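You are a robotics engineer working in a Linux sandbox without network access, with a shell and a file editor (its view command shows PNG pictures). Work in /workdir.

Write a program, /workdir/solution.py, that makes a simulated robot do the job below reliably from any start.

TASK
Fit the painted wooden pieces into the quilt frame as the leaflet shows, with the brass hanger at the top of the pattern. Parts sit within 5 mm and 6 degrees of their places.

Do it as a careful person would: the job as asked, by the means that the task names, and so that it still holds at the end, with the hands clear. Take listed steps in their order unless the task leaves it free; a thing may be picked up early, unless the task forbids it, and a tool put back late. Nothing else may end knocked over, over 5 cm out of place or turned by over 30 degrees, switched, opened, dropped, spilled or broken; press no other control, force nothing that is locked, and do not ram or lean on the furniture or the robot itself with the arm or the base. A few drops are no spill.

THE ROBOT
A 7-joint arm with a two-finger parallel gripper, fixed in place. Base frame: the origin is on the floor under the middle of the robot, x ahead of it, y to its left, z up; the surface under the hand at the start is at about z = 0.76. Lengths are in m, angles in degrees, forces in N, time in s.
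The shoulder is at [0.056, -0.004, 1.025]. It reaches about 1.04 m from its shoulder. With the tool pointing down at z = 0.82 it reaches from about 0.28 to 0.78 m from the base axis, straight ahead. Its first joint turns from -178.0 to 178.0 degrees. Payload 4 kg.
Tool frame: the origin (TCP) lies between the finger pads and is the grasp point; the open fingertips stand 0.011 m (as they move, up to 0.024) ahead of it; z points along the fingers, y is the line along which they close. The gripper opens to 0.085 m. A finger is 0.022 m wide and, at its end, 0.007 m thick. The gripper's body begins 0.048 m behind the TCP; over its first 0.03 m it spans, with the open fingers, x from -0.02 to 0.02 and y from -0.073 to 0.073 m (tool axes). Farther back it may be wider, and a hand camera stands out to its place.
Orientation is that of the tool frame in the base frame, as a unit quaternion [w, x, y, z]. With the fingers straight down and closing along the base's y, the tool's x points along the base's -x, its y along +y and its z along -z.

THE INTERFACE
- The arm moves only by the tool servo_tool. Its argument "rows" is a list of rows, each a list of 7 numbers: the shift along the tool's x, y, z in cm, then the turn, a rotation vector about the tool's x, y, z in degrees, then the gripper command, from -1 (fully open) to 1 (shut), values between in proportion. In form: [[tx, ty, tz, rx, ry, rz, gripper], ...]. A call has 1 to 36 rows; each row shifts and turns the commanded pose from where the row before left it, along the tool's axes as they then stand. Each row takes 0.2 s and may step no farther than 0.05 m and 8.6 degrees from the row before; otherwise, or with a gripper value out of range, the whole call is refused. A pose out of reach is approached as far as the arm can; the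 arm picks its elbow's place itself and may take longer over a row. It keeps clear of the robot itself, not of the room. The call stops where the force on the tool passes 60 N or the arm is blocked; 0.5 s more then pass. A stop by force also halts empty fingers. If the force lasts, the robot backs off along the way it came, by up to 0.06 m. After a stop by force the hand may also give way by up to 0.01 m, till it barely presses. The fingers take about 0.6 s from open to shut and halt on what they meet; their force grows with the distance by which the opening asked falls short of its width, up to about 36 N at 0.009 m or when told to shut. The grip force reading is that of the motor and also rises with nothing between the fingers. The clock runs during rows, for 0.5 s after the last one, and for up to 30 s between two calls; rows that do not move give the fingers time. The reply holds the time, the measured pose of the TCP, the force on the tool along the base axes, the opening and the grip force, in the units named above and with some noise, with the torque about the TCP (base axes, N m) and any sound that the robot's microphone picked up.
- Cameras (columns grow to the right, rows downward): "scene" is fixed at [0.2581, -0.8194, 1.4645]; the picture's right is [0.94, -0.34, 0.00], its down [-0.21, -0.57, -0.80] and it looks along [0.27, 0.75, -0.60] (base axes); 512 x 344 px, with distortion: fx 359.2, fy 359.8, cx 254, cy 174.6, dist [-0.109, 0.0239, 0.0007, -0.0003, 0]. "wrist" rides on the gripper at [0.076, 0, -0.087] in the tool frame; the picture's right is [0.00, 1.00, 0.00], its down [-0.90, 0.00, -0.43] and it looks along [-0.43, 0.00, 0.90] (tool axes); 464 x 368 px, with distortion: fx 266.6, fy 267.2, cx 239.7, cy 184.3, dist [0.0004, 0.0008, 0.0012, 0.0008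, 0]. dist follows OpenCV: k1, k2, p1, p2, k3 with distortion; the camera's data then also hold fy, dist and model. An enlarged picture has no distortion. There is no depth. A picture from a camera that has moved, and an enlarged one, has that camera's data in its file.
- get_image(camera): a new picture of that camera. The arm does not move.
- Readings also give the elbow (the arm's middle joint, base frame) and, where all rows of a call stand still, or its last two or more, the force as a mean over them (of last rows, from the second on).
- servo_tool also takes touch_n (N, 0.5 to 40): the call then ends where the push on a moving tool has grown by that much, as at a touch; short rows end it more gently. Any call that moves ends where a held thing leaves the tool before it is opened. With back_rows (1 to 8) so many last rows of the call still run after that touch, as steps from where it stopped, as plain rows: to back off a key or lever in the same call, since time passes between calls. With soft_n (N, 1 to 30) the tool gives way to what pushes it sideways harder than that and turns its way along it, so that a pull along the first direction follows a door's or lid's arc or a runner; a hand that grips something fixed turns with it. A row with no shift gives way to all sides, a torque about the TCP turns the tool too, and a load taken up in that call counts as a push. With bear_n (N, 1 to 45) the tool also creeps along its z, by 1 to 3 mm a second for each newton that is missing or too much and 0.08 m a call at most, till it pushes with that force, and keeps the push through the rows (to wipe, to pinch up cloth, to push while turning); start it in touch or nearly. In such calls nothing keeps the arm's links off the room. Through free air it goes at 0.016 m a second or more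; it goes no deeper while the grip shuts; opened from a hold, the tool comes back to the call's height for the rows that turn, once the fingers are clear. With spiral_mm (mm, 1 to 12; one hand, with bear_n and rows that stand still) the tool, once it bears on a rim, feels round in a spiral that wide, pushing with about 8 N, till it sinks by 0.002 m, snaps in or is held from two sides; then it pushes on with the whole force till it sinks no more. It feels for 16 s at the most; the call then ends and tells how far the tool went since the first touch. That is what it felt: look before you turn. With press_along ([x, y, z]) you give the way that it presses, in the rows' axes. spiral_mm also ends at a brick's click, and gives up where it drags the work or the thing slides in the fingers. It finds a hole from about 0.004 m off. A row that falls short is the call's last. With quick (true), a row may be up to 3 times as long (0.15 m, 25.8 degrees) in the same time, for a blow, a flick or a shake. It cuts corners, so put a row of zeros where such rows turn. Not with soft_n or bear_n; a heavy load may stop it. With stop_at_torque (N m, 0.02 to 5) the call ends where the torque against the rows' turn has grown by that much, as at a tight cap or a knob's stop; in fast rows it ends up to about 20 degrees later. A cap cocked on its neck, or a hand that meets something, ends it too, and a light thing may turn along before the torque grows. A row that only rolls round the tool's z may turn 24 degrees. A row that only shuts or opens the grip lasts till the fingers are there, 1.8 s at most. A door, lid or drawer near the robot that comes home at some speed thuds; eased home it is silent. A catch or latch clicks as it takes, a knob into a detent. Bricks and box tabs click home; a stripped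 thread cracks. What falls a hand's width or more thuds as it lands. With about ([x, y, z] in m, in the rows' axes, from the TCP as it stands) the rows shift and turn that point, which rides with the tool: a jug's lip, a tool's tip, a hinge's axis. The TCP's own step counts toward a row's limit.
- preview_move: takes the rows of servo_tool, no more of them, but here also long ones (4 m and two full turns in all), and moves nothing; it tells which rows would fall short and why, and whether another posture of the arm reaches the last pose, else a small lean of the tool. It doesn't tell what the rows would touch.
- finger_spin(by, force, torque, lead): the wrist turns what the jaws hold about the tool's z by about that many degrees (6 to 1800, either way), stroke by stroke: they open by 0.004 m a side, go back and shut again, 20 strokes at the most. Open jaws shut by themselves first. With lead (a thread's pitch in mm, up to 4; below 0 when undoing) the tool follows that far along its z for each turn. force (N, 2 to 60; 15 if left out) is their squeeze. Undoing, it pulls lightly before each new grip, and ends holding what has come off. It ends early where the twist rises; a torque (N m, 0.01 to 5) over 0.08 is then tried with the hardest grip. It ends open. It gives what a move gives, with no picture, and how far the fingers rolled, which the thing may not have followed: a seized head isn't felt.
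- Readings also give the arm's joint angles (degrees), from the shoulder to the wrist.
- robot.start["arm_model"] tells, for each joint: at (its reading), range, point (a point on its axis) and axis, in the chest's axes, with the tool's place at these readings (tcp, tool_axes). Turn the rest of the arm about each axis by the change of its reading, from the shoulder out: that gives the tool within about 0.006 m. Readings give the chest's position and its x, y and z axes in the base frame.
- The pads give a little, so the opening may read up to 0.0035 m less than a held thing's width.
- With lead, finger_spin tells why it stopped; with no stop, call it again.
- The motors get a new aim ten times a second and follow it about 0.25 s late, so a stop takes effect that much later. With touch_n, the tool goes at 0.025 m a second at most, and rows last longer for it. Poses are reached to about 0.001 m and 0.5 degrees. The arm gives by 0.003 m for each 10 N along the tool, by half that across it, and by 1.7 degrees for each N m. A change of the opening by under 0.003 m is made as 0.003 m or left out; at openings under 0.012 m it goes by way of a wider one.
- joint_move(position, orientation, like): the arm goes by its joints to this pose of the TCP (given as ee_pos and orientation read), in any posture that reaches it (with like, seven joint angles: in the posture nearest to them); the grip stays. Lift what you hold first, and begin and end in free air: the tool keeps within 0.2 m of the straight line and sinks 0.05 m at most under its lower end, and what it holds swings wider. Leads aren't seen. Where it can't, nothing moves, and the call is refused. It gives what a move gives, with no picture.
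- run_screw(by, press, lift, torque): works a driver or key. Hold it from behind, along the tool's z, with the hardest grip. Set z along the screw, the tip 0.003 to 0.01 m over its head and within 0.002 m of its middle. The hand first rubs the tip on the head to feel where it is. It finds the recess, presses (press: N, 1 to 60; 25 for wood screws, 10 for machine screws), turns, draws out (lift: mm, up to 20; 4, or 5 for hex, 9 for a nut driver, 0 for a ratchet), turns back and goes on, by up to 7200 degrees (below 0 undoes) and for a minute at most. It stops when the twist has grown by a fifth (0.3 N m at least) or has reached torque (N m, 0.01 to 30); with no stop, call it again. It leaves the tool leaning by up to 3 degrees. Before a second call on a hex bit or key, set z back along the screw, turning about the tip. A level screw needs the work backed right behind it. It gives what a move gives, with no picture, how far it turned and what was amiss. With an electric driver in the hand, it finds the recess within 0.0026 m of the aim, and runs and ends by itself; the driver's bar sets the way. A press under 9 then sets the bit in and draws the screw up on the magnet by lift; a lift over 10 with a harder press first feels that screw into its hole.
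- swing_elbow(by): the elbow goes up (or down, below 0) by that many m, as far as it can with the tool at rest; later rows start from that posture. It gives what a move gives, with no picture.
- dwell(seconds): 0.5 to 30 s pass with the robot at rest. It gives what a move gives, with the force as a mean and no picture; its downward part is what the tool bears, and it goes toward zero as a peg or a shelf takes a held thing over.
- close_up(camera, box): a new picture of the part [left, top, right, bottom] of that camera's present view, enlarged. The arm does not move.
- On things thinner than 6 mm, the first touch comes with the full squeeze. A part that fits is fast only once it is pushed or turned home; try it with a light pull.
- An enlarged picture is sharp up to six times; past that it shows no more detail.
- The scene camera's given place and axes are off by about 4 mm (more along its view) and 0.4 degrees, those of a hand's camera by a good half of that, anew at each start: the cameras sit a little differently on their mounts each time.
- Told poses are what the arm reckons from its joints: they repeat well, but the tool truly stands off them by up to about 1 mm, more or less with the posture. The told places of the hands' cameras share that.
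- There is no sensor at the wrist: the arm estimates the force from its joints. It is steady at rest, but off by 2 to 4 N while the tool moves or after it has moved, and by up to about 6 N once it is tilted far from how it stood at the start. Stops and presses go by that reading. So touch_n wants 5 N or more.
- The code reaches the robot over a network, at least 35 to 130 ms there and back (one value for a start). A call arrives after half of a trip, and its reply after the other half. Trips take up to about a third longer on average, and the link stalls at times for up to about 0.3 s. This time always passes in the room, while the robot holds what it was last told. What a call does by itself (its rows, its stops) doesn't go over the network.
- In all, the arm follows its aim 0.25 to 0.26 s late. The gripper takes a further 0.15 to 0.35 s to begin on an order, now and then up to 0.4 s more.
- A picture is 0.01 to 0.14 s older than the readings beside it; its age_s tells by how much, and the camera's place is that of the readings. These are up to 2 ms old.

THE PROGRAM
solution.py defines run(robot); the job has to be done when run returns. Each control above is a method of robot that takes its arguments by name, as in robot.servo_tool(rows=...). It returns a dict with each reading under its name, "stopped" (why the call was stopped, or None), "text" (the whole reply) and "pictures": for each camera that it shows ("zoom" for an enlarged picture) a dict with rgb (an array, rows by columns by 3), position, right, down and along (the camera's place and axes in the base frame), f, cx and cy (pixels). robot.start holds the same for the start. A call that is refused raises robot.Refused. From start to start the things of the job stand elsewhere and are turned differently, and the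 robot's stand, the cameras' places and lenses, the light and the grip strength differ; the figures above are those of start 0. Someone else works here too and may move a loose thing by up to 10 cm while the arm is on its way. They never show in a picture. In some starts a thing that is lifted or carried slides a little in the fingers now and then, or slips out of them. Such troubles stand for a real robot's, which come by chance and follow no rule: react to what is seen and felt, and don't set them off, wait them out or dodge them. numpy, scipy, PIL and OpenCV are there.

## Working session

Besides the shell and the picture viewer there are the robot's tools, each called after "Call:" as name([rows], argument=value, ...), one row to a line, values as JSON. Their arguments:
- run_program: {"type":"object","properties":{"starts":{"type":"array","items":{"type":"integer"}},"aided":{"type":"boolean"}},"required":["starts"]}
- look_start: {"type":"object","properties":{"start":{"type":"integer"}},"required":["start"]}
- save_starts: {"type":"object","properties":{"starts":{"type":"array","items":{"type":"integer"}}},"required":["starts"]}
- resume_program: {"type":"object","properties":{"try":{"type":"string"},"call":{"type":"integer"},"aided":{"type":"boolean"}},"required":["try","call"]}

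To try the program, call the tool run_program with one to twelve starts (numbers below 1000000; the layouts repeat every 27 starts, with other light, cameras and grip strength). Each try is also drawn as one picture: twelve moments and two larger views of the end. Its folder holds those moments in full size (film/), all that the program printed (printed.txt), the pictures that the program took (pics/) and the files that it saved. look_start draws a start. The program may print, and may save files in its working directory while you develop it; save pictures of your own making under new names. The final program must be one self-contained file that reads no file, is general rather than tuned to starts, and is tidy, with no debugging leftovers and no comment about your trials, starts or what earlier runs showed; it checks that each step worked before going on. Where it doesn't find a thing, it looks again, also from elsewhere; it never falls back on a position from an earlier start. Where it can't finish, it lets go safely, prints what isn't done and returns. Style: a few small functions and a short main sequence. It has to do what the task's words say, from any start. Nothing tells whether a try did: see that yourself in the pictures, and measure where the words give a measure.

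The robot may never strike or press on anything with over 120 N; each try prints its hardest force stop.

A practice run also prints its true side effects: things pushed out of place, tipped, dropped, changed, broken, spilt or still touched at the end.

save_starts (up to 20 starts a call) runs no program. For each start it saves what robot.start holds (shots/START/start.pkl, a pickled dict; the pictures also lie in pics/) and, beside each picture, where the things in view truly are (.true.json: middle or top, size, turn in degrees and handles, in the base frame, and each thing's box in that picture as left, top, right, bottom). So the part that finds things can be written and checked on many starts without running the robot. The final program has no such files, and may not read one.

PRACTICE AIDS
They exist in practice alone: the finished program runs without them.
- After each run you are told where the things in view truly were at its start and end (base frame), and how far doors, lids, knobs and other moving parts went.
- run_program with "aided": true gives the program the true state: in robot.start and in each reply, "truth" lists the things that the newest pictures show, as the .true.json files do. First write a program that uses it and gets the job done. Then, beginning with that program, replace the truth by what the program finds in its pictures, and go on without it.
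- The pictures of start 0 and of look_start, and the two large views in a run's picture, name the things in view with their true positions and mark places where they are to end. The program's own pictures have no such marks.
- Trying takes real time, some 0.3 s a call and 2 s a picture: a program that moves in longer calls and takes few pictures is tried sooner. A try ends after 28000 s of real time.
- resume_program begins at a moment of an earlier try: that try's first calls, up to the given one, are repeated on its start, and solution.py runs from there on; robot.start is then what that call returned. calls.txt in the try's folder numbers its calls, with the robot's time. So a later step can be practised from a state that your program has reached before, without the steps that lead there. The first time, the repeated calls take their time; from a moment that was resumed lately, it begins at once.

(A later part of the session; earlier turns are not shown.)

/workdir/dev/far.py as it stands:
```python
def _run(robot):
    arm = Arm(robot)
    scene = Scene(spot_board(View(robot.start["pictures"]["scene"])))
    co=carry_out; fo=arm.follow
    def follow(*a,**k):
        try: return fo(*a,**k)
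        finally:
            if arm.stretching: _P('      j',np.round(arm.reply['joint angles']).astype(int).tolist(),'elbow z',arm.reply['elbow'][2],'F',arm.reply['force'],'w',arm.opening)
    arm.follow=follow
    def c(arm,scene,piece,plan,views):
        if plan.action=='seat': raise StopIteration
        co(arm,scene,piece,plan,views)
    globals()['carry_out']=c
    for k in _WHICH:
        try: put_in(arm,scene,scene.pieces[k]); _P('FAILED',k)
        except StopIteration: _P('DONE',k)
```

Call:
run_program(starts=[193,196,197,198,200,201,203,204,205,207,208,210], aided=false)

```text
start 193: the program ran to its end; ended at 1164 s after 773 calls; force stops 0; side effects: none; picture: runs/025_start193/film.png
truly, at the start (base frame, m): red center block middle [0.766, -0.226, 0.792], turned -163.0 degrees; short yellow strip middle [0.693, 0.472, 0.787], turned 3.0 degrees; long yellow strip middle [0.692, -0.246, 0.784], turned -87.0 degrees; short teal strip middle [0.439, 0.568, 0.775], turned -123.0 degrees; long teal strip middle [0.535, -0.191, 0.787], turned -167.0 degrees; short orange strip middle [0.507, -0.032, 0.782], turned -87.0 degrees; long orange strip middle [0.566, -0.042, 0.782], turned -87.0 degrees; short blue strip middle [0.417, -0.139, 0.77], turned -32.0 degrees; long blue strip middle [0.669, -0.026, 0.782], turned -61.0 degrees; short cream strip middle [0.631, -0.175, 0.779], turned -91.0 degrees; long cream strip middle [0.626, 0.52, 0.779], turned 3.0 degrees; short brown strip middle [0.737, -0.054, 0.779], turned -87.0 degrees; long brown strip middle [0.553, 0.465, 0.779], turned 3.0 degrees; quilt frame middle [0.604, 0.317, 0.783], turned -87.0 degrees
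truly, at the end (base frame, m): red center block middle [0.587, 0.317, 0.809], turned -177.0 degrees; short yellow strip middle [0.613, 0.319, 0.804], turned 93.0 degrees; long yellow strip middle [0.6, 0.29, 0.804], turned 3.0 degrees; short teal strip middle [0.56, 0.304, 0.804], turned -87.0 degrees; long teal strip middle [0.585, 0.344, 0.804], turned -177.0 degrees; short orange strip middle [0.639, 0.318, 0.799], turned 93.0 degrees; long orange strip middle [0.602, 0.264, 0.799], turned 3.0 degrees; short blue strip middle [0.534, 0.302, 0.799], turned 93.0 degrees; long blue strip middle [0.583, 0.369, 0.799], turned 3.0 degrees; short cream strip middle [0.665, 0.32, 0.796], turned 93.0 degrees; long cream strip middle [0.603, 0.239, 0.796], turned 3.0 degrees; short brown strip middle [0.509, 0.299, 0.796], turned 93.0 degrees; long brown strip middle [0.582, 0.395, 0.796], turned 3.0 degrees; quilt frame middle [0.603, 0.317, 0.783], turned -87.0 degrees; grey project board middle [0.604, 0.147, 0.766], turned -87.0 degrees; leaflet middle [0.871, 0.29, 0.893], turned -88.0 degrees
truly, parts that move: coin tube rack slides from 0 (shut) to 40 (open) mm: -0 at the start, -0 to -0 on the way, -0 at the end; coin sorter crank turns from 0 (shut) to 360 (open) degrees: -0 at the start, -0 to -0 on the way, -0 at the end
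long cream strip: it keeps catching at its place
long cream strip: it has slipped out of the fingers
long orange strip: it has slipped out of the fingers
long orange strip: it has slipped out of the fingers
red center block: it has slipped out of the fingers
red center block: it has slipped out of the fingers
All pieces are in place.

start 196: the program ran to its end; ended at 787 s after 531 calls; force stops 0; side effects: none; picture: runs/025_start196/film.png
truly, at the start (base frame, m): red center block middle [0.68, -0.197, 0.792], turned 99.0 degrees; short yellow strip middle [0.667, 0.458, 0.787], turned 5.0 degrees; long yellow strip middle [0.55, -0.294, 0.773], turned 175.0 degrees; short teal strip middle [0.406, 0.538, 0.775], turned 111.0 degrees; long teal strip middle [0.572, -0.187, 0.787], turned -85.0 degrees; short orange strip middle [0.409, -0.074, 0.77], turned -39.0 degrees; long orange strip middle [0.56, -0.061, 0.782], turned -85.0 degrees; short blue strip middle [0.485, -0.112, 0.782], turned 88.0 degrees; long blue strip middle [0.661, 0.003, 0.782], turned 90.0 degrees; short cream strip middle [0.624, -0.123, 0.779], turned -85.0 degrees; long cream strip middle [0.633, 0.517, 0.779], turned 167.0 degrees; short brown strip middle [0.731, -0.066, 0.779], turned -85.0 degrees; long brown strip middle [0.527, 0.445, 0.779], turned 5.0 degrees; quilt frame middle [0.584, 0.3, 0.783], turned -85.0 degrees; grey project board middle [0.591, 0.13, 0.766], turned -85.0 degrees
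truly, at the end (base frame, m): red center block middle [0.566, 0.298, 0.809], turned 96.0 degrees; short yellow strip middle [0.593, 0.302, 0.804], turned 95.0 degrees; long yellow strip middle [0.581, 0.272, 0.804], turned 5.0 degrees; short teal strip middle [0.54, 0.284, 0.804], turned 95.0 degrees; long teal strip middle [0.563, 0.325, 0.804], turned 5.0 degrees; short orange strip middle [0.619, 0.302, 0.799], turned 95.0 degrees; long orange strip middle [0.583, 0.247, 0.799], turned 5.0 degrees; short blue strip middle [0.515, 0.282, 0.799], turned -85.0 degrees; long blue strip middle [0.561, 0.351, 0.799], turned 5.0 degrees; short cream strip middle [0.644, 0.305, 0.796], turned 95.0 degrees; long cream strip middle [0.586, 0.221, 0.796], turned -175.0 degrees; short brown strip middle [0.489, 0.279, 0.796], turned 95.0 degrees; long brown strip middle [0.559, 0.376, 0.796], turned 5.0 degrees; quilt frame middle [0.583, 0.3, 0.783], turned -85.0 degrees; grey project board middle [0.591, 0.13, 0.766], turned -85.0 degrees; leaflet middle [0.859, 0.267, 0.893], turned -88.0 degrees
truly, parts that move: coin tube rack slides from 0 (shut) to 40 (open) mm: -0 at the start, -0 to -0 on the way, -0 at the end; coin sorter crank turns from 0 (shut) to 360 (open) degrees: -0 at the start, -0 to -0 on the way, -0 at the end; stapler arm turns from 0 (shut) to 12 (open) degrees: -0 at the start, -0 to -0 on the way, -0 at the end
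long brown strip: the fingers didn't close on it
All pieces are in place.

start 197: the program ran to its end; ended at 850 s after 590 calls; force stops 0; side effects: none; picture: runs/025_start197/film.png
truly, at the start (base frame, m): red center block middle [0.432, -0.294, 0.792], turned -108.0 degrees; short yellow strip middle [0.757, 0.361, 0.787], turned -6.0 degrees; long yellow strip middle [0.633, -0.227, 0.787], turned -86.0 degrees; short teal strip middle [0.461, 0.391, 0.775], turned -172.0 degrees; long teal strip middle [0.538, -0.254, 0.787], turned -96.0 degrees; short orange strip middle [0.441, -0.106, 0.78], turned -39.0 degrees; long orange strip middle [0.551, -0.127, 0.782], turned -96.0 degrees; short blue strip middle [0.482, -0.235, 0.782], turned -96.0 degrees; long blue strip middle [0.634, -0.115, 0.782], turned -80.0 degrees; short cream strip middle [0.642, -0.348, 0.773], turned -7.0 degrees; long cream strip middle [0.697, 0.418, 0.779], turned -6.0 degrees; short brown strip middle [0.718, -0.166, 0.779], turned -96.0 degrees; long brown strip middle [0.617, 0.375, 0.779], turned -6.0 degrees
truly, at the end (base frame, m): red center block middle [0.629, 0.224, 0.809], turned -96.0 degrees; short yellow strip middle [0.655, 0.221, 0.804], turned 84.0 degrees; long yellow strip middle [0.636, 0.196, 0.804], turned -6.0 degrees; short teal strip middle [0.599, 0.214, 0.804], turned -96.0 degrees; long teal strip middle [0.629, 0.251, 0.804], turned -6.0 degrees; short orange strip middle [0.68, 0.217, 0.799], turned 84.0 degrees; long orange strip middle [0.635, 0.17, 0.799], turned -6.0 degrees; short blue strip middle [0.574, 0.217, 0.799], turned 84.0 degrees; long blue strip middle [0.632, 0.277, 0.799], turned -6.0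 degrees; short cream strip middle [0.706, 0.215, 0.796], turned 84.0 degrees; long cream strip middle [0.632, 0.145, 0.796], turned -6.0 degrees; short brown strip middle [0.548, 0.219, 0.796], turned 84.0 degrees; long brown strip middle [0.636, 0.302, 0.796], turned -6.0 degrees; quilt frame middle [0.645, 0.222, 0.783], turned -96.0 degrees; grey project board middle [0.618, 0.054, 0.766], turned -96.0 degrees; leaflet middle [0.911, 0.15, 0.893], turned -98.0 degrees
truly, parts that move: coin tube rack slides from 0 (shut) to 40 (open) mm: -0 at the start, -0 to -0 on the way, -0 at the end; coin sorter crank turns from 0 (shut) to 360 (open) degrees: -0 at the start, -0 to -0 on the way, -0 at the end
short cream strip: it has slipped out of the fingers
long orange strip: it has slipped out of the fingers
All pieces are in place.

start 198: the program ran to its end; ended at 1139 s after 756 calls; force stops 0; side effects: none; picture: runs/025_start198/film.png
truly, at the start (base frame, m): red center block middle [0.679, -0.356, 0.792], turned 126.0 degrees; short yellow strip middle [0.832, 0.374, 0.773], turned 7.0 degrees; long yellow strip middle [0.609, -0.14, 0.787], turned -177.0 degrees; short teal strip middle [0.487, 0.42, 0.783], turned -72.0 degrees; long teal strip middle [0.533, -0.3, 0.787], turned -95.0 degrees; short orange strip middle [0.488, -0.155, 0.782], turned -95.0 degrees; long orange strip middle [0.545, -0.174, 0.782], turned -95.0 degrees; short blue strip middle [0.453, -0.253, 0.782], turned 170.0 degrees; long blue strip middle [0.642, -0.254, 0.782], turned -115.0 degrees; short cream strip middle [0.467, -0.386, 0.773], turned 170.0 degrees; long cream strip middle [0.684, 0.374, 0.779], turned -5.0 degrees; short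 brown strip middle [0.712, -0.21, 0.779], turned -95.0 degrees; long brown strip middle [0.604, 0.33, 0.779], turned -5.0 degrees; quilt frame middle [0.634, 0.177, 0.783], turned -95.0 degrees
truly, at the end (base frame, m): red center block middle [0.616, 0.179, 0.809], turned 175.0 degrees; short yellow strip middle [0.643, 0.176, 0.804], turned -5.0 degrees; long yellow strip middle [0.626, 0.151, 0.804], turned 175.0 degrees; short teal strip middle [0.588, 0.17, 0.804], turned -95.0 degrees; long teal strip middle [0.618, 0.206, 0.804], turned -5.0 degrees; short orange strip middle [0.669, 0.173, 0.799], turned -95.0 degrees; long orange strip middle [0.624, 0.125, 0.799], turned -5.0 degrees; short blue strip middle [0.563, 0.172, 0.799], turned -95.0 degrees; long blue strip middle [0.62, 0.232, 0.799], turned -5.0 degrees; short cream strip middle [0.694, 0.172, 0.796], turned -95.0 degrees; long cream strip middle [0.622, 0.1, 0.796], turned -5.0 degrees; short brown strip middle [0.537, 0.174, 0.796], turned 85.0 degrees; long brown strip middle [0.623, 0.257, 0.796], turned -5.0 degrees; quilt frame middle [0.633, 0.177, 0.783], turned -95.0 degrees; grey project board middle [0.609, 0.008, 0.766], turned -95.0 degrees; leaflet middle [0.878, 0.09, 0.893], turned -95.0 degrees
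truly, parts that move: coin tube rack slides from 0 (shut) to 40 (open) mm: -0 at the start, -0 to -0 on the way, -0 at the end; coin sorter crank turns from 0 (shut) to 360 (open) degrees: -0 at the start, -0 to -0 on the way, -0 at the end; stapler arm turns from 0 (shut) to 12 (open) degrees: -0 at the start, -0 to -0 on the way, -0 at the end
long cream strip: it isn't seen at its place
long blue strip: it has slipped out of the fingers
long orange strip: it has slipped out of the fingers
long orange strip: the fingers didn't close on it
short orange strip: it has slipped out of the fingers
All pieces are in place.

start 200: the program ran to its end; ended at 940 s after 623 calls; force stops 0; side effects: none; picture: runs/025_start200/film.png
truly, at the start (base frame, m): red center block middle [0.505, -0.278, 0.792], turned 17.0 degrees; short yellow strip middle [0.762, 0.406, 0.787], turned -5.0 degrees; long yellow strip middle [0.753, -0.298, 0.785], turned -6.0 degrees; short teal strip middle [0.477, 0.479, 0.773], turned -133.0 degrees; long teal strip middle [0.735, -0.231, 0.787], turned -13.0 degrees; short orange strip middle [0.431, -0.062, 0.773], turned 92.0 degrees; long orange strip middle [0.564, -0.085, 0.782], turned -95.0 degrees; short blue strip middle [0.402, -0.19, 0.77], turned 77.0 degrees; long blue strip middle [0.678, -0.107, 0.782], turned -95.0 degrees; short cream strip middle [0.61, -0.22, 0.779], turned -178.0 degrees; long cream strip middle [0.702, 0.463, 0.779], turned -5.0 degrees; short brown strip middle [0.731, -0.121, 0.779], turned -95.0 degrees; long brown strip middle [0.623, 0.418, 0.779], turned -5.0 degrees; grey project board middle [0.628, 0.097, 0.766], turned -95.0 degrees
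truly, at the end (base frame, m): red center block middle [0.635, 0.267, 0.809], turned 85.0 degrees; short yellow strip middle [0.662, 0.265, 0.804], turned 85.0 degrees; long yellow strip middle [0.645, 0.239, 0.804], turned -5.0 degrees; short teal strip middle [0.607, 0.258, 0.804], turned -95.0 degrees; long teal strip middle [0.637, 0.294, 0.804], turned -5.0 degrees; short orange strip middle [0.687, 0.261, 0.799], turned -95.0 degrees; long orange strip middle [0.642, 0.213, 0.799], turned -5.0 degrees; short blue strip middle [0.581, 0.26, 0.799], turned -95.0 degrees; long blue strip middle [0.639, 0.32, 0.799], turned -5.0 degrees; short cream strip middle [0.713, 0.26, 0.796], turned -95.0 degrees; long cream strip middle [0.64, 0.188, 0.796], turned -5.0 degrees; short brown strip middle [0.556, 0.262, 0.796], turned 85.0 degrees; long brown strip middle [0.642, 0.345, 0.796], turned -5.0 degrees; quilt frame middle [0.652, 0.266, 0.783], turned -95.0 degrees; grey project board middle [0.628, 0.097, 0.766], turned -95.0 degrees; leaflet middle [0.916, 0.188, 0.893], turned -98.0 degrees
truly, parts that move: coin tube rack slides from 0 (shut) to 40 (open) mm: -0 at the start, -0 to -0 on the way, -0 at the end; coin sorter crank turns from 0 (shut) to 360 (open) degrees: -0 at the start, -0 to -0 on the way, -0 at the end
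long blue strip: the fingers didn't close on it
All pieces are in place.

start 201: the program ran to its end; ended at 947 s after 651 calls; force stops 0; side effects: none; picture: runs/025_start201/film.png
truly, at the start (base frame, m): red center block middle [0.698, -0.133, 0.792], turned -72.0 degrees; short yellow strip middle [0.69, 0.494, 0.787], turned -158.0 degrees; long yellow strip middle [0.689, -0.202, 0.787], turned -40.0 degrees; short teal strip middle [0.454, 0.589, 0.775], turned 91.0 degrees; long teal strip middle [0.557, -0.192, 0.787], turned 19.0 degrees; short orange strip middle [0.441, -0.041, 0.777], turned -129.0 degrees; long orange strip middle [0.573, -0.03, 0.782], turned -84.0 degrees; short blue strip middle [0.45, -0.16, 0.77], turned 83.0 degrees; long blue strip middle [0.681, 0.014, 0.782], turned 96.0 degrees; short cream strip middle [0.638, -0.091, 0.779], turned -84.0 degrees; long cream strip middle [0.598, 0.535, 0.779], turned 6.0 degrees; short brown strip middle [0.744, -0.032, 0.779], turned -84.0 degrees; long brown strip middle [0.53, 0.475, 0.779], turned 6.0 degrees; quilt frame middle [0.589, 0.331, 0.783], turned -84.0 degrees; grey project board middle [0.599, 0.161, 0.766], turned -84.0 degrees
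truly, at the end (base frame, m): red center block middle [0.573, 0.33, 0.809], turned 7.0 degrees; short yellow strip middle [0.598, 0.334, 0.804], turned -84.0 degrees; long yellow strip middle [0.588, 0.305, 0.804], turned 6.0 degrees; short teal strip middle [0.546, 0.316, 0.804], turned 96.0 degrees; long teal strip middle [0.568, 0.357, 0.804], turned 6.0 degrees; short orange strip middle [0.624, 0.336, 0.799], turned -84.0 degrees; long orange strip middle [0.59, 0.28, 0.799], turned 6.0 degrees; short blue strip middle [0.52, 0.313, 0.799], turned -84.0 degrees; long blue strip middle [0.566, 0.383, 0.799], turned -174.0 degrees; short cream strip middle [0.649, 0.34, 0.796], turned 96.0 degrees; long cream strip middle [0.593, 0.254, 0.796], turned 6.0 degrees; short brown strip middle [0.495, 0.309, 0.796], turned 96.0 degrees; long brown strip middle [0.563, 0.409, 0.796], turned 6.0 degrees; quilt frame middle [0.589, 0.333, 0.783], turned -84.0 degrees; grey project board middle [0.599, 0.162, 0.766], turned -84.0 degrees; leaflet middle [0.869, 0.366, 0.893], turned -84.0 degrees
truly, parts that move: coin tube rack slides from 0 (shut) to 40 (open) mm: -0 at the start, -0 to -0 on the way, -0 at the end; coin sorter crank turns from 0 (shut) to 360 (open) degrees: -0 at the start, -0 to -0 on the way, -0 at the end
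short brown strip: it has slipped out of the fingers
short cream strip: it has slipped out of the fingers
short blue strip: it keeps catching at its place
All pieces are in place.

start 203: the program ran to its end; ended at 735 s after 508 calls; force stops 0; side effects: none; picture: runs/025_start203/film.png
truly, at the start (base frame, m): red center block middle [0.785, -0.299, 0.792], turned 3.0 degrees; short yellow strip middle [0.706, 0.394, 0.787], turned 101.0 degrees; long yellow strip middle [0.648, -0.356, 0.773], turned 32.0 degrees; short teal strip middle [0.429, 0.426, 0.775], turned -141.0 degrees; long teal strip middle [0.558, -0.309, 0.787], turned -77.0 degrees; short orange strip middle [0.542, -0.123, 0.782], turned -86.0 degrees; long orange strip middle [0.601, -0.132, 0.782], turned -86.0 degrees; short blue strip middle [0.513, -0.202, 0.782], turned -164.0 degrees; long blue strip middle [0.717, -0.135, 0.782], turned -86.0 degrees; short cream strip middle [0.663, -0.196, 0.779], turned -86.0 degrees; long cream strip middle [0.653, 0.431, 0.779], turned 4.0 degrees; short brown strip middle [0.772, -0.142, 0.779], turned -86.0 degrees; long brown strip middle [0.582, 0.375, 0.779], turned 4.0 degrees; quilt frame middle [0.634, 0.228, 0.783], turned -86.0 degrees
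truly, at the end (base frame, m): red center block middle [0.617, 0.227, 0.809], turned 4.0 degrees; short yellow strip middle [0.644, 0.229, 0.804], turned -176.0 degrees; long yellow strip middle [0.63, 0.201, 0.804], turned 4.0 degrees; short teal strip middle [0.59, 0.213, 0.804], turned -86.0 degrees; long teal strip middle [0.614, 0.254, 0.804], turned 4.0 degrees; short orange strip middle [0.669, 0.23, 0.799], turned 94.0 degrees; long orange strip middle [0.632, 0.175, 0.799], turned 4.0 degrees; short blue strip middle [0.565, 0.211, 0.799], turned -86.0 degrees; long blue strip middle [0.613, 0.28, 0.799], turned 4.0 degrees; short cream strip middle [0.695, 0.231, 0.796], turned 94.0 degrees; long cream strip middle [0.634, 0.15, 0.796], turned 4.0 degrees; short brown strip middle [0.539, 0.21, 0.796], turned 94.0 degrees; long brown strip middle [0.611, 0.305, 0.796], turned 4.0 degrees; quilt frame middle [0.634, 0.228, 0.783], turned -86.0 degrees; grey project board middle [0.636, 0.058, 0.766], turned -86.0 degrees; leaflet middle [0.913, 0.188, 0.893], turned -86.0 degrees
truly, parts that move: coin tube rack slides from 0 (shut) to 40 (open) mm: -0 at the start, -0 to -0 on the way, -0 at the end; coin sorter crank turns from 0 (shut) to 360 (open) degrees: -0 at the start, -0 to -0 on the way, -0 at the end; stapler arm turns from 0 (shut) to 12 (open) degrees: -0 at the start, -0 to -0 on the way, -0 at the end
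All pieces are in place.

start 204: the program ran to its end; ended at 1062 s after 730 calls; force stops 0; side effects: none; picture: runs/025_start204/film.png
truly, at the start (base frame, m): red center block middle [0.614, -0.205, 0.792], turned -109.0 degrees; short yellow strip middle [0.751, 0.466, 0.773], turned 64.0 degrees; long yellow strip middle [0.714, -0.252, 0.787], turned 120.0 degrees; short teal strip middle [0.407, 0.503, 0.775], turned -89.0 degrees; long teal strip middle [0.605, -0.278, 0.787], turned 119.0 degrees; short orange strip middle [0.475, -0.211, 0.779], turned 144.0 degrees; long orange strip middle [0.562, -0.121, 0.782], turned -156.0 degrees; short blue strip middle [0.443, -0.096, 0.777], turned 148.0 degrees; long blue strip middle [0.698, -0.092, 0.782], turned -84.0 degrees; short cream strip middle [0.647, -0.101, 0.779], turned -90.0 degrees; long cream strip middle [0.542, 0.487, 0.776], turned -164.0 degrees; short brown strip middle [0.752, -0.097, 0.779], turned -84.0 degrees; long brown strip middle [0.544, 0.413, 0.779], turned 6.0 degrees; grey project board middle [0.61, 0.098, 0.766], turned -84.0 degrees; quilt frame middle [0.602, 0.268, 0.783], turned -84.0 degrees; coin tube rack middle [0.819, -0.077, 0.804], slid to -0.0 (shut 0.0, open 0.04)
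truly, at the end (base frame, m): red center block middle [0.585, 0.267, 0.809], turned -84.0 degrees; short yellow strip middle [0.611, 0.27, 0.804], turned -174.0 degrees; long yellow strip middle [0.598, 0.241, 0.804], turned -174.0 degrees; short teal strip middle [0.558, 0.252, 0.804], turned -84.0 degrees; long teal strip middle [0.58, 0.294, 0.804], turned -174.0 degrees; short orange strip middle [0.637, 0.271, 0.799], turned -84.0 degrees; long orange strip middle [0.602, 0.215, 0.799], turned -174.0 degrees; short blue strip middle [0.533, 0.249, 0.799], turned -84.0 degrees; long blue strip middle [0.578, 0.319, 0.799], turned 6.0 degrees; short cream strip middle [0.662, 0.275, 0.796], turned 96.0 degrees; long cream strip middle [0.605, 0.19, 0.796], turned -174.0 degrees; short brown strip middle [0.508, 0.246, 0.796], turned 96.0 degrees; long brown strip middle [0.577, 0.345, 0.796], turned 6.0 degrees; quilt frame middle [0.601, 0.268, 0.783], turned -84.0 degrees; grey project board middle [0.61, 0.098, 0.766], turned -84.0 degrees; leaflet middle [0.881, 0.232, 0.893], turned -84.0 degrees
truly, parts that move: coin tube rack slides from 0 (shut) to 40 (open) mm: -0 at the start, -0 to -0 on the way, -0 at the end; coin sorter crank turns from 0 (shut) to 360 (open) degrees: -0 at the start, -0 to -0 on the way, -0 at the end; stapler arm turns from 0 (shut) to 12 (open) degrees: -0 at the start, -0 to -0 on the way, -0 at the end
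long brown strip: it keeps catching at its place
long brown strip: it has slipped out of the fingers
long cream strip: it has slipped out of the fingers
long blue strip: it has slipped out of the fingers
All pieces are in place.

start 205: the program ran to its end; ended at 698 s after 485 calls; force stops 0; side effects: none; picture: runs/025_start205/film.png
truly, at the start (base frame, m): red center block middle [0.749, -0.32, 0.792], turned -108.0 degrees; short yellow strip middle [0.749, 0.339, 0.787], turned -3.0 degrees; long yellow strip middle [0.662, -0.361, 0.787], turned 77.0 degrees; short teal strip middle [0.45, 0.334, 0.775], turned 30.0 degrees; long teal strip middle [0.564, -0.341, 0.787], turned 16.0 degrees; short orange strip middle [0.485, -0.16, 0.782], turned 29.0 degrees; long orange strip middle [0.566, -0.158, 0.782], turned -93.0 degrees; short blue strip middle [0.501, -0.269, 0.782], turned -93.0 degrees; long blue strip middle [0.681, -0.176, 0.782], turned -93.0 degrees; short cream strip middle [0.619, -0.23, 0.779], turned -93.0 degrees; long cream strip middle [0.687, 0.394, 0.779], turned -3.0 degrees; short brown strip middle [0.734, -0.189, 0.779], turned -93.0 degrees; long brown strip middle [0.609, 0.347, 0.779], turned -3.0 degrees; expired member card middle [0.558, -0.507, 0.76], turned -88.0 degrees; blunt pencil middle [0.46, -0.562, 0.764], turned -94.0 degrees; blunt pencil middle [0.482, -0.563, 0.764], turned -93.0 degrees
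truly, at the end (base frame, m): red center block middle [0.626, 0.197, 0.809], turned -93.0 degrees; short yellow strip middle [0.653, 0.195, 0.804], turned 87.0 degrees; long yellow strip middle [0.636, 0.168, 0.804], turned 177.0 degrees; short teal strip middle [0.598, 0.186, 0.804], turned 87.0 degrees; long teal strip middle [0.626, 0.223, 0.804], turned -3.0 degrees; short orange strip middle [0.678, 0.192, 0.799], turned 87.0 degrees; long orange strip middle [0.635, 0.143, 0.799], turned -3.0 degrees; short blue strip middle [0.572, 0.187, 0.799], turned 87.0 degrees; long blue strip middle [0.628, 0.249, 0.799], turned -3.0 degrees; short cream strip middle [0.704, 0.191, 0.796], turned 87.0 degrees; long cream strip middle [0.634, 0.117, 0.796], turned -3.0 degrees; short brown strip middle [0.547, 0.188, 0.796], turned 87.0 degrees; long brown strip middle [0.63, 0.274, 0.796], turned -3.0 degrees; quilt frame middle [0.643, 0.195, 0.783], turned -93.0 degrees; grey project board middle [0.624, 0.026, 0.766], turned -93.0 degrees; leaflet middle [0.922, 0.161, 0.893], turned -92.0 degrees
truly, parts that move: coin tube rack slides from 0 (shut) to 40 (open) mm: -0 at the start, -0 to -0 on the way, -0 at the end; stapler arm turns from 0 (shut) to 12 (open) degrees: -0 at the start, -0 to -0 on the way, -0 at the end; coin sorter crank turns from 0 (shut) to 360 (open) degrees: -0 at the start, -0 to -0 on the way, -0 at the end
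All pieces are in place.

start 207: the program ran to its end; ended at 863 s after 559 calls; force stops 0; side effects: none; picture: runs/025_start207/film.png
truly, at the start (base frame, m): red center block middle [0.774, -0.371, 0.773], turned 1.0 degrees; short yellow strip middle [0.736, 0.373, 0.787], turned 1.0 degrees; long yellow strip middle [0.654, -0.32, 0.787], turned 119.0 degrees; short teal strip middle [0.449, 0.349, 0.775], turned 89.0 degrees; long teal strip middle [0.481, -0.367, 0.773], turned 165.0 degrees; short orange strip middle [0.438, -0.257, 0.77], turned -151.0 degrees; long orange strip middle [0.613, -0.082, 0.782], turned 15.0 degrees; short blue strip middle [0.457, -0.169, 0.778], turned 157.0 degrees; long blue strip middle [0.71, -0.168, 0.782], turned -78.0 degrees; short cream strip middle [0.649, -0.204, 0.779], turned -89.0 degrees; long cream strip middle [0.671, 0.423, 0.779], turned 1.0 degrees; short brown strip middle [0.76, -0.155, 0.779], turned -89.0 degrees; long brown strip middle [0.596, 0.371, 0.779], turned 1.0 degrees; quilt frame middle [0.642, 0.221, 0.783], turned -89.0 degrees; grey project board middle [0.635, 0.051, 0.766], turned -89.0 degrees
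truly, at the end (base frame, m): red center block middle [0.624, 0.222, 0.809], turned -179.0 degrees; short yellow strip middle [0.651, 0.221, 0.804], turned 91.0 degrees; long yellow strip middle [0.636, 0.195, 0.804], turned -179.0 degrees; short teal strip middle [0.597, 0.21, 0.804], turned 91.0 degrees; long teal strip middle [0.623, 0.249, 0.804], turned 1.0 degrees; short orange strip middle [0.677, 0.221, 0.799], turned -89.0 degrees; long orange strip middle [0.637, 0.169, 0.799], turned 1.0 degrees; short blue strip middle [0.571, 0.208, 0.799], turned -89.0 degrees; long blue strip middle [0.622, 0.274, 0.799], turned 1.0 degrees; short cream strip middle [0.702, 0.222, 0.796], turned 91.0 degrees; long cream strip middle [0.638, 0.143, 0.796], turned 1.0 degrees; short brown strip middle [0.546, 0.208, 0.796], turned -89.0 degrees; long brown strip middle [0.622, 0.3, 0.796], turned 1.0 degrees; quilt frame middle [0.641, 0.222, 0.783], turned -89.0 degrees; grey project board middle [0.635, 0.051, 0.766], turned -89.0 degrees; leaflet middle [0.924, 0.187, 0.893], turned -91.0 degrees
truly, parts that move: coin tube rack slides from 0 (shut) to 40 (open) mm: -0 at the start, -0 to -0 on the way, -0 at the end; coin sorter crank turns from 0 (shut) to 360 (open) degrees: -0 at the start, -0 to -0 on the way, -0 at the end; top right desk drawer slides from 0 (shut) to 297 (open) mm: 0 at the start, 0 to 0 on the way, 0 at the end
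long brown strip: it no longer lies where it was seen
red center block: it has slipped out of the fingers
All pieces are in place.

start 208: the program ran to its end; ended at 752 s after 484 calls; force stops 0; side effects: none; picture: runs/025_start208/film.png
truly, at the start (base frame, m): red center block middle [0.707, -0.398, 0.773], turned 120.0 degrees; short yellow strip middle [0.749, 0.347, 0.787], turned -5.0 degrees; long yellow strip middle [0.629, -0.331, 0.787], turned -107.0 degrees; short teal strip middle [0.553, 0.48, 0.775], turned -121.0 degrees; long teal strip middle [0.553, -0.334, 0.787], turned 100.0 degrees; short orange strip middle [0.413, -0.213, 0.77], turned -69.0 degrees; long orange strip middle [0.547, -0.162, 0.782], turned -85.0 degrees; short blue strip middle [0.483, -0.253, 0.782], turned -95.0 degrees; long blue strip middle [0.665, -0.166, 0.782], turned -95.0 degrees; short cream strip middle [0.609, -0.129, 0.779], turned 92.0 degrees; long cream strip middle [0.688, 0.403, 0.779], turned -5.0 degrees; short brown strip middle [0.718, -0.181, 0.779], turned -95.0 degrees; long brown strip middle [0.609, 0.359, 0.779], turned -5.0 degrees; grey project board middle [0.615, 0.037, 0.766], turned -95.0 degrees; quilt frame middle [0.639, 0.206, 0.783], turned -95.0 degrees
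truly, at the end (base frame, m): red center block middle [0.622, 0.208, 0.809], turned 85.0 degrees; short yellow strip middle [0.648, 0.205, 0.804], turned 85.0 degrees; long yellow strip middle [0.63, 0.18, 0.804], turned -5.0 degrees; short teal strip middle [0.593, 0.199, 0.804], turned -95.0 degrees; long teal strip middle [0.622, 0.235, 0.804], turned 175.0 degrees; short orange strip middle [0.674, 0.202, 0.799], turned 85.0 degrees; long orange strip middle [0.629, 0.154, 0.799], turned -5.0 degrees; short blue strip middle [0.568, 0.201, 0.799], turned 85.0 degrees; long blue strip middle [0.625, 0.261, 0.799], turned -5.0 degrees; short cream strip middle [0.699, 0.2, 0.796], turned -95.0 degrees; long cream strip middle [0.627, 0.129, 0.796], turned -5.0 degrees; short brown strip middle [0.542, 0.203, 0.796], turned 85.0 degrees; long brown strip middle [0.628, 0.286, 0.796], turned -5.0 degrees; quilt frame middle [0.638, 0.206, 0.783], turned -95.0 degrees; grey project board middle [0.615, 0.037, 0.766], turned -95.0 degrees; leaflet middle [0.91, 0.172, 0.893], turned -91.0 degrees
truly, parts that move: coin tube rack slides from 0 (shut) to 40 (open) mm: -0 at the start, -0 to -0 on the way, -0 at the end; coin sorter crank turns from 0 (shut) to 360 (open) degrees: -0 at the start, -0 to -0 on the way, -0 at the end; top right desk drawer slides from 0 (shut) to 297 (open) mm: 0 at the start, 0 to 0 on the way, 0 at the end
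All pieces are in place.

start 210: the program ran to its end; ended at 1297 s after 667 calls; force stops 0; side effects: none; picture: runs/025_start210/film.png
truly, at the start (base frame, m): red center block middle [0.621, -0.38, 0.792], turned 70.0 degrees; short yellow strip middle [0.731, 0.316, 0.787], turned -2.0 degrees; long yellow strip middle [0.687, -0.311, 0.787], turned 74.0 degrees; short teal strip middle [0.423, 0.343, 0.775], turned 30.0 degrees; long teal strip middle [0.463, -0.419, 0.773], turned -9.0 degrees; short orange strip middle [0.405, -0.3, 0.77], turned -19.0 degrees; long orange strip middle [0.558, -0.185, 0.782], turned -92.0 degrees; short blue strip middle [0.496, -0.281, 0.782], turned 90.0 degrees; long blue strip middle [0.565, -0.319, 0.782], turned -89.0 degrees; short cream strip middle [0.614, -0.255, 0.779], turned -92.0 degrees; long cream strip middle [0.668, 0.369, 0.779], turned -2.0 degrees; short brown strip middle [0.724, -0.142, 0.779], turned -84.0 degrees; long brown strip middle [0.591, 0.321, 0.779], turned -2.0 degrees; grey project board middle [0.613, 0.0, 0.766], turned -92.0 degrees; coin tube rack middle [0.796, -0.202, 0.804], slid to -0.0 (shut 0.0, open 0.04); coin sorter middle [0.841, -0.204, 0.85], turned -92.0 degrees
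truly, at the end (base frame, m): red center block middle [0.621, -0.38, 0.792], turned 70.0 degrees; short yellow strip middle [0.731, 0.316, 0.787], turned -2.0 degrees; long yellow strip middle [0.623, 0.168, 0.802], turned 176.0 degrees; short teal strip middle [0.583, 0.16, 0.804], turned 88.0 degrees; long teal strip middle [0.611, 0.198, 0.804], turned 178.0 degrees; short orange strip middle [0.664, 0.167, 0.799], turned 88.0 degrees; long orange strip middle [0.622, 0.117, 0.799], turned -2.0 degrees; short blue strip middle [0.558, 0.161, 0.799], turned -92.0 degrees; long blue strip middle [0.612, 0.223, 0.799], turned -2.0 degrees; short cream strip middle [0.689, 0.167, 0.796], turned 88.0 degrees; long cream strip middle [0.62, 0.092, 0.796], turned -2.0 degrees; short brown strip middle [0.532, 0.161, 0.796], turned -92.0 degrees; long brown strip middle [0.613, 0.249, 0.796], turned -2.0 degrees; quilt frame middle [0.628, 0.17, 0.783], turned -92.0 degrees; grey project board middle [0.613, 0.0, 0.766], turned -92.0 degrees; leaflet middle [0.895, 0.106, 0.893], turned -93.0 degrees
truly, parts that move: coin tube rack slides from 0 (shut) to 40 (open) mm: -0 at the start, -0 to -0 on the way, -0 at the end; stapler arm turns from 0 (shut) to 12 (open) degrees: -0 at the start, -0 to -0 on the way, -0 at the end; coin sorter crank turns from 0 (shut) to 360 (open) degrees: -0 at the start, -0 to -0 on the way, -0 at the end; top right desk drawer slides from 0 (shut) to 297 (open) mm: 0 at the start, 0 to 0 on the way, 0 at the end
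short cream strip: it has slipped out of the fingers
long blue strip: it has slipped out of the fingers
long yellow strip: it has slipped out of the fingers
long yellow strip: there is no room to grip it
long yellow strip: there is no room to grip it
long yellow strip: there is no room to grip it
long yellow strip: there is no room to grip it
long yellow strip: there is no room to grip it
long yellow strip: there is no room to grip it
long yellow strip: there is no room to grip it
long yellow strip: there is no room to grip it
Not in place: long yellow strip, short yellow strip, red center block
```

View /workdir/runs/025_start210/film.png

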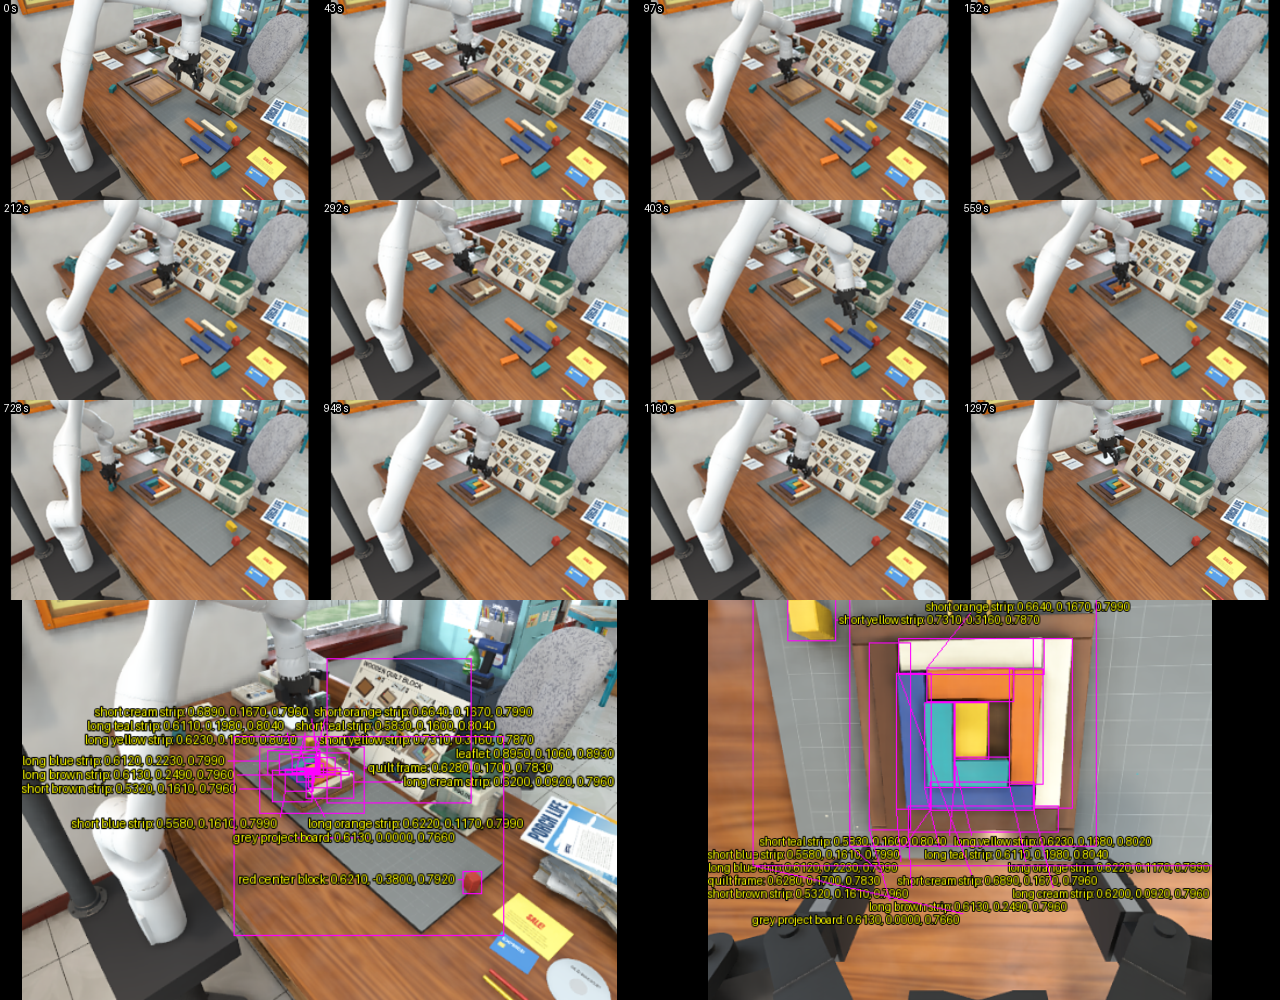

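```bash
cd /workdir && cat build.sh; ls . dev src 2>/dev/null; wc -l src/* 2>/dev/null; ls runs/025_start210/pics | tail -70 | grep png | tr '\n' ' '
```

```text
#!/bin/sh
cd /workdir
cat src/*.py > solution.py
[ -n "$1" ] && cat dev/trace.py >> solution.py
[ "$1" = drop ] && echo "_DROP=True" >> solution.py
[ "$1" = far ] && cat dev/far.py >> solution.py && echo "_WHICH=$2" >> solution.py
python3 -m py_compile solution.py && wc -l solution.py
.:
__pycache__
build.sh
dev
pics
runs
shots
solution.py
src
start0
truth.py
v

dev:
b0.py
data.py
ed.py
exp.py
far.py
layouts.pkl
lib.py
measure.py
mini.py
rec.py
solution_021.py
src_021
sum.sh
t_best.py
t_bite.py
t_board.py
t_calls.py
t_drop.py
t_far.py
t_find.py
t_frame.py
t_gap.py
t_map.py
t_near.py
t_obst.py
t_obst2.py
t_obst3.py
t_pics.py
t_plan.py
t_why.py
trace.py
x.sh

src:
1_model.py
2_vision.py
3_find.py
4_scene.py
5_arm.py
6_plan.py
7_act.py
8_main.py
  218 src/1_model.py
  198 src/2_vision.py
  267 src/3_find.py
   78 src/4_scene.py
  161 src/5_arm.py
  339 src/6_plan.py
  318 src/7_act.py
   74 src/8_main.py
 1653 total
627_wrist.png 630_wrist.png 632_wrist.png 637_wrist.png 640_wrist.png 646_wrist.png 648_wrist.png 650_wrist.png 652_wrist.png 655_wrist.png 658_wrist.png 660_wrist.png 662_wrist.png 665_wrist.png 667_wrist.png 670_wrist.png 672_wrist.png 674_wrist.png 680_wrist.png 683_wrist.png 688_wrist.png 690_wrist.png 692_wrist.png 694_wrist.png 697_wrist.png 701_wrist.png 703_wrist.png 705_wrist.png 708_wrist.png 710_wrist.png 713_wrist.png 715_wrist.png 717_wrist.png 723_wrist.png 725_wrist.png 
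```

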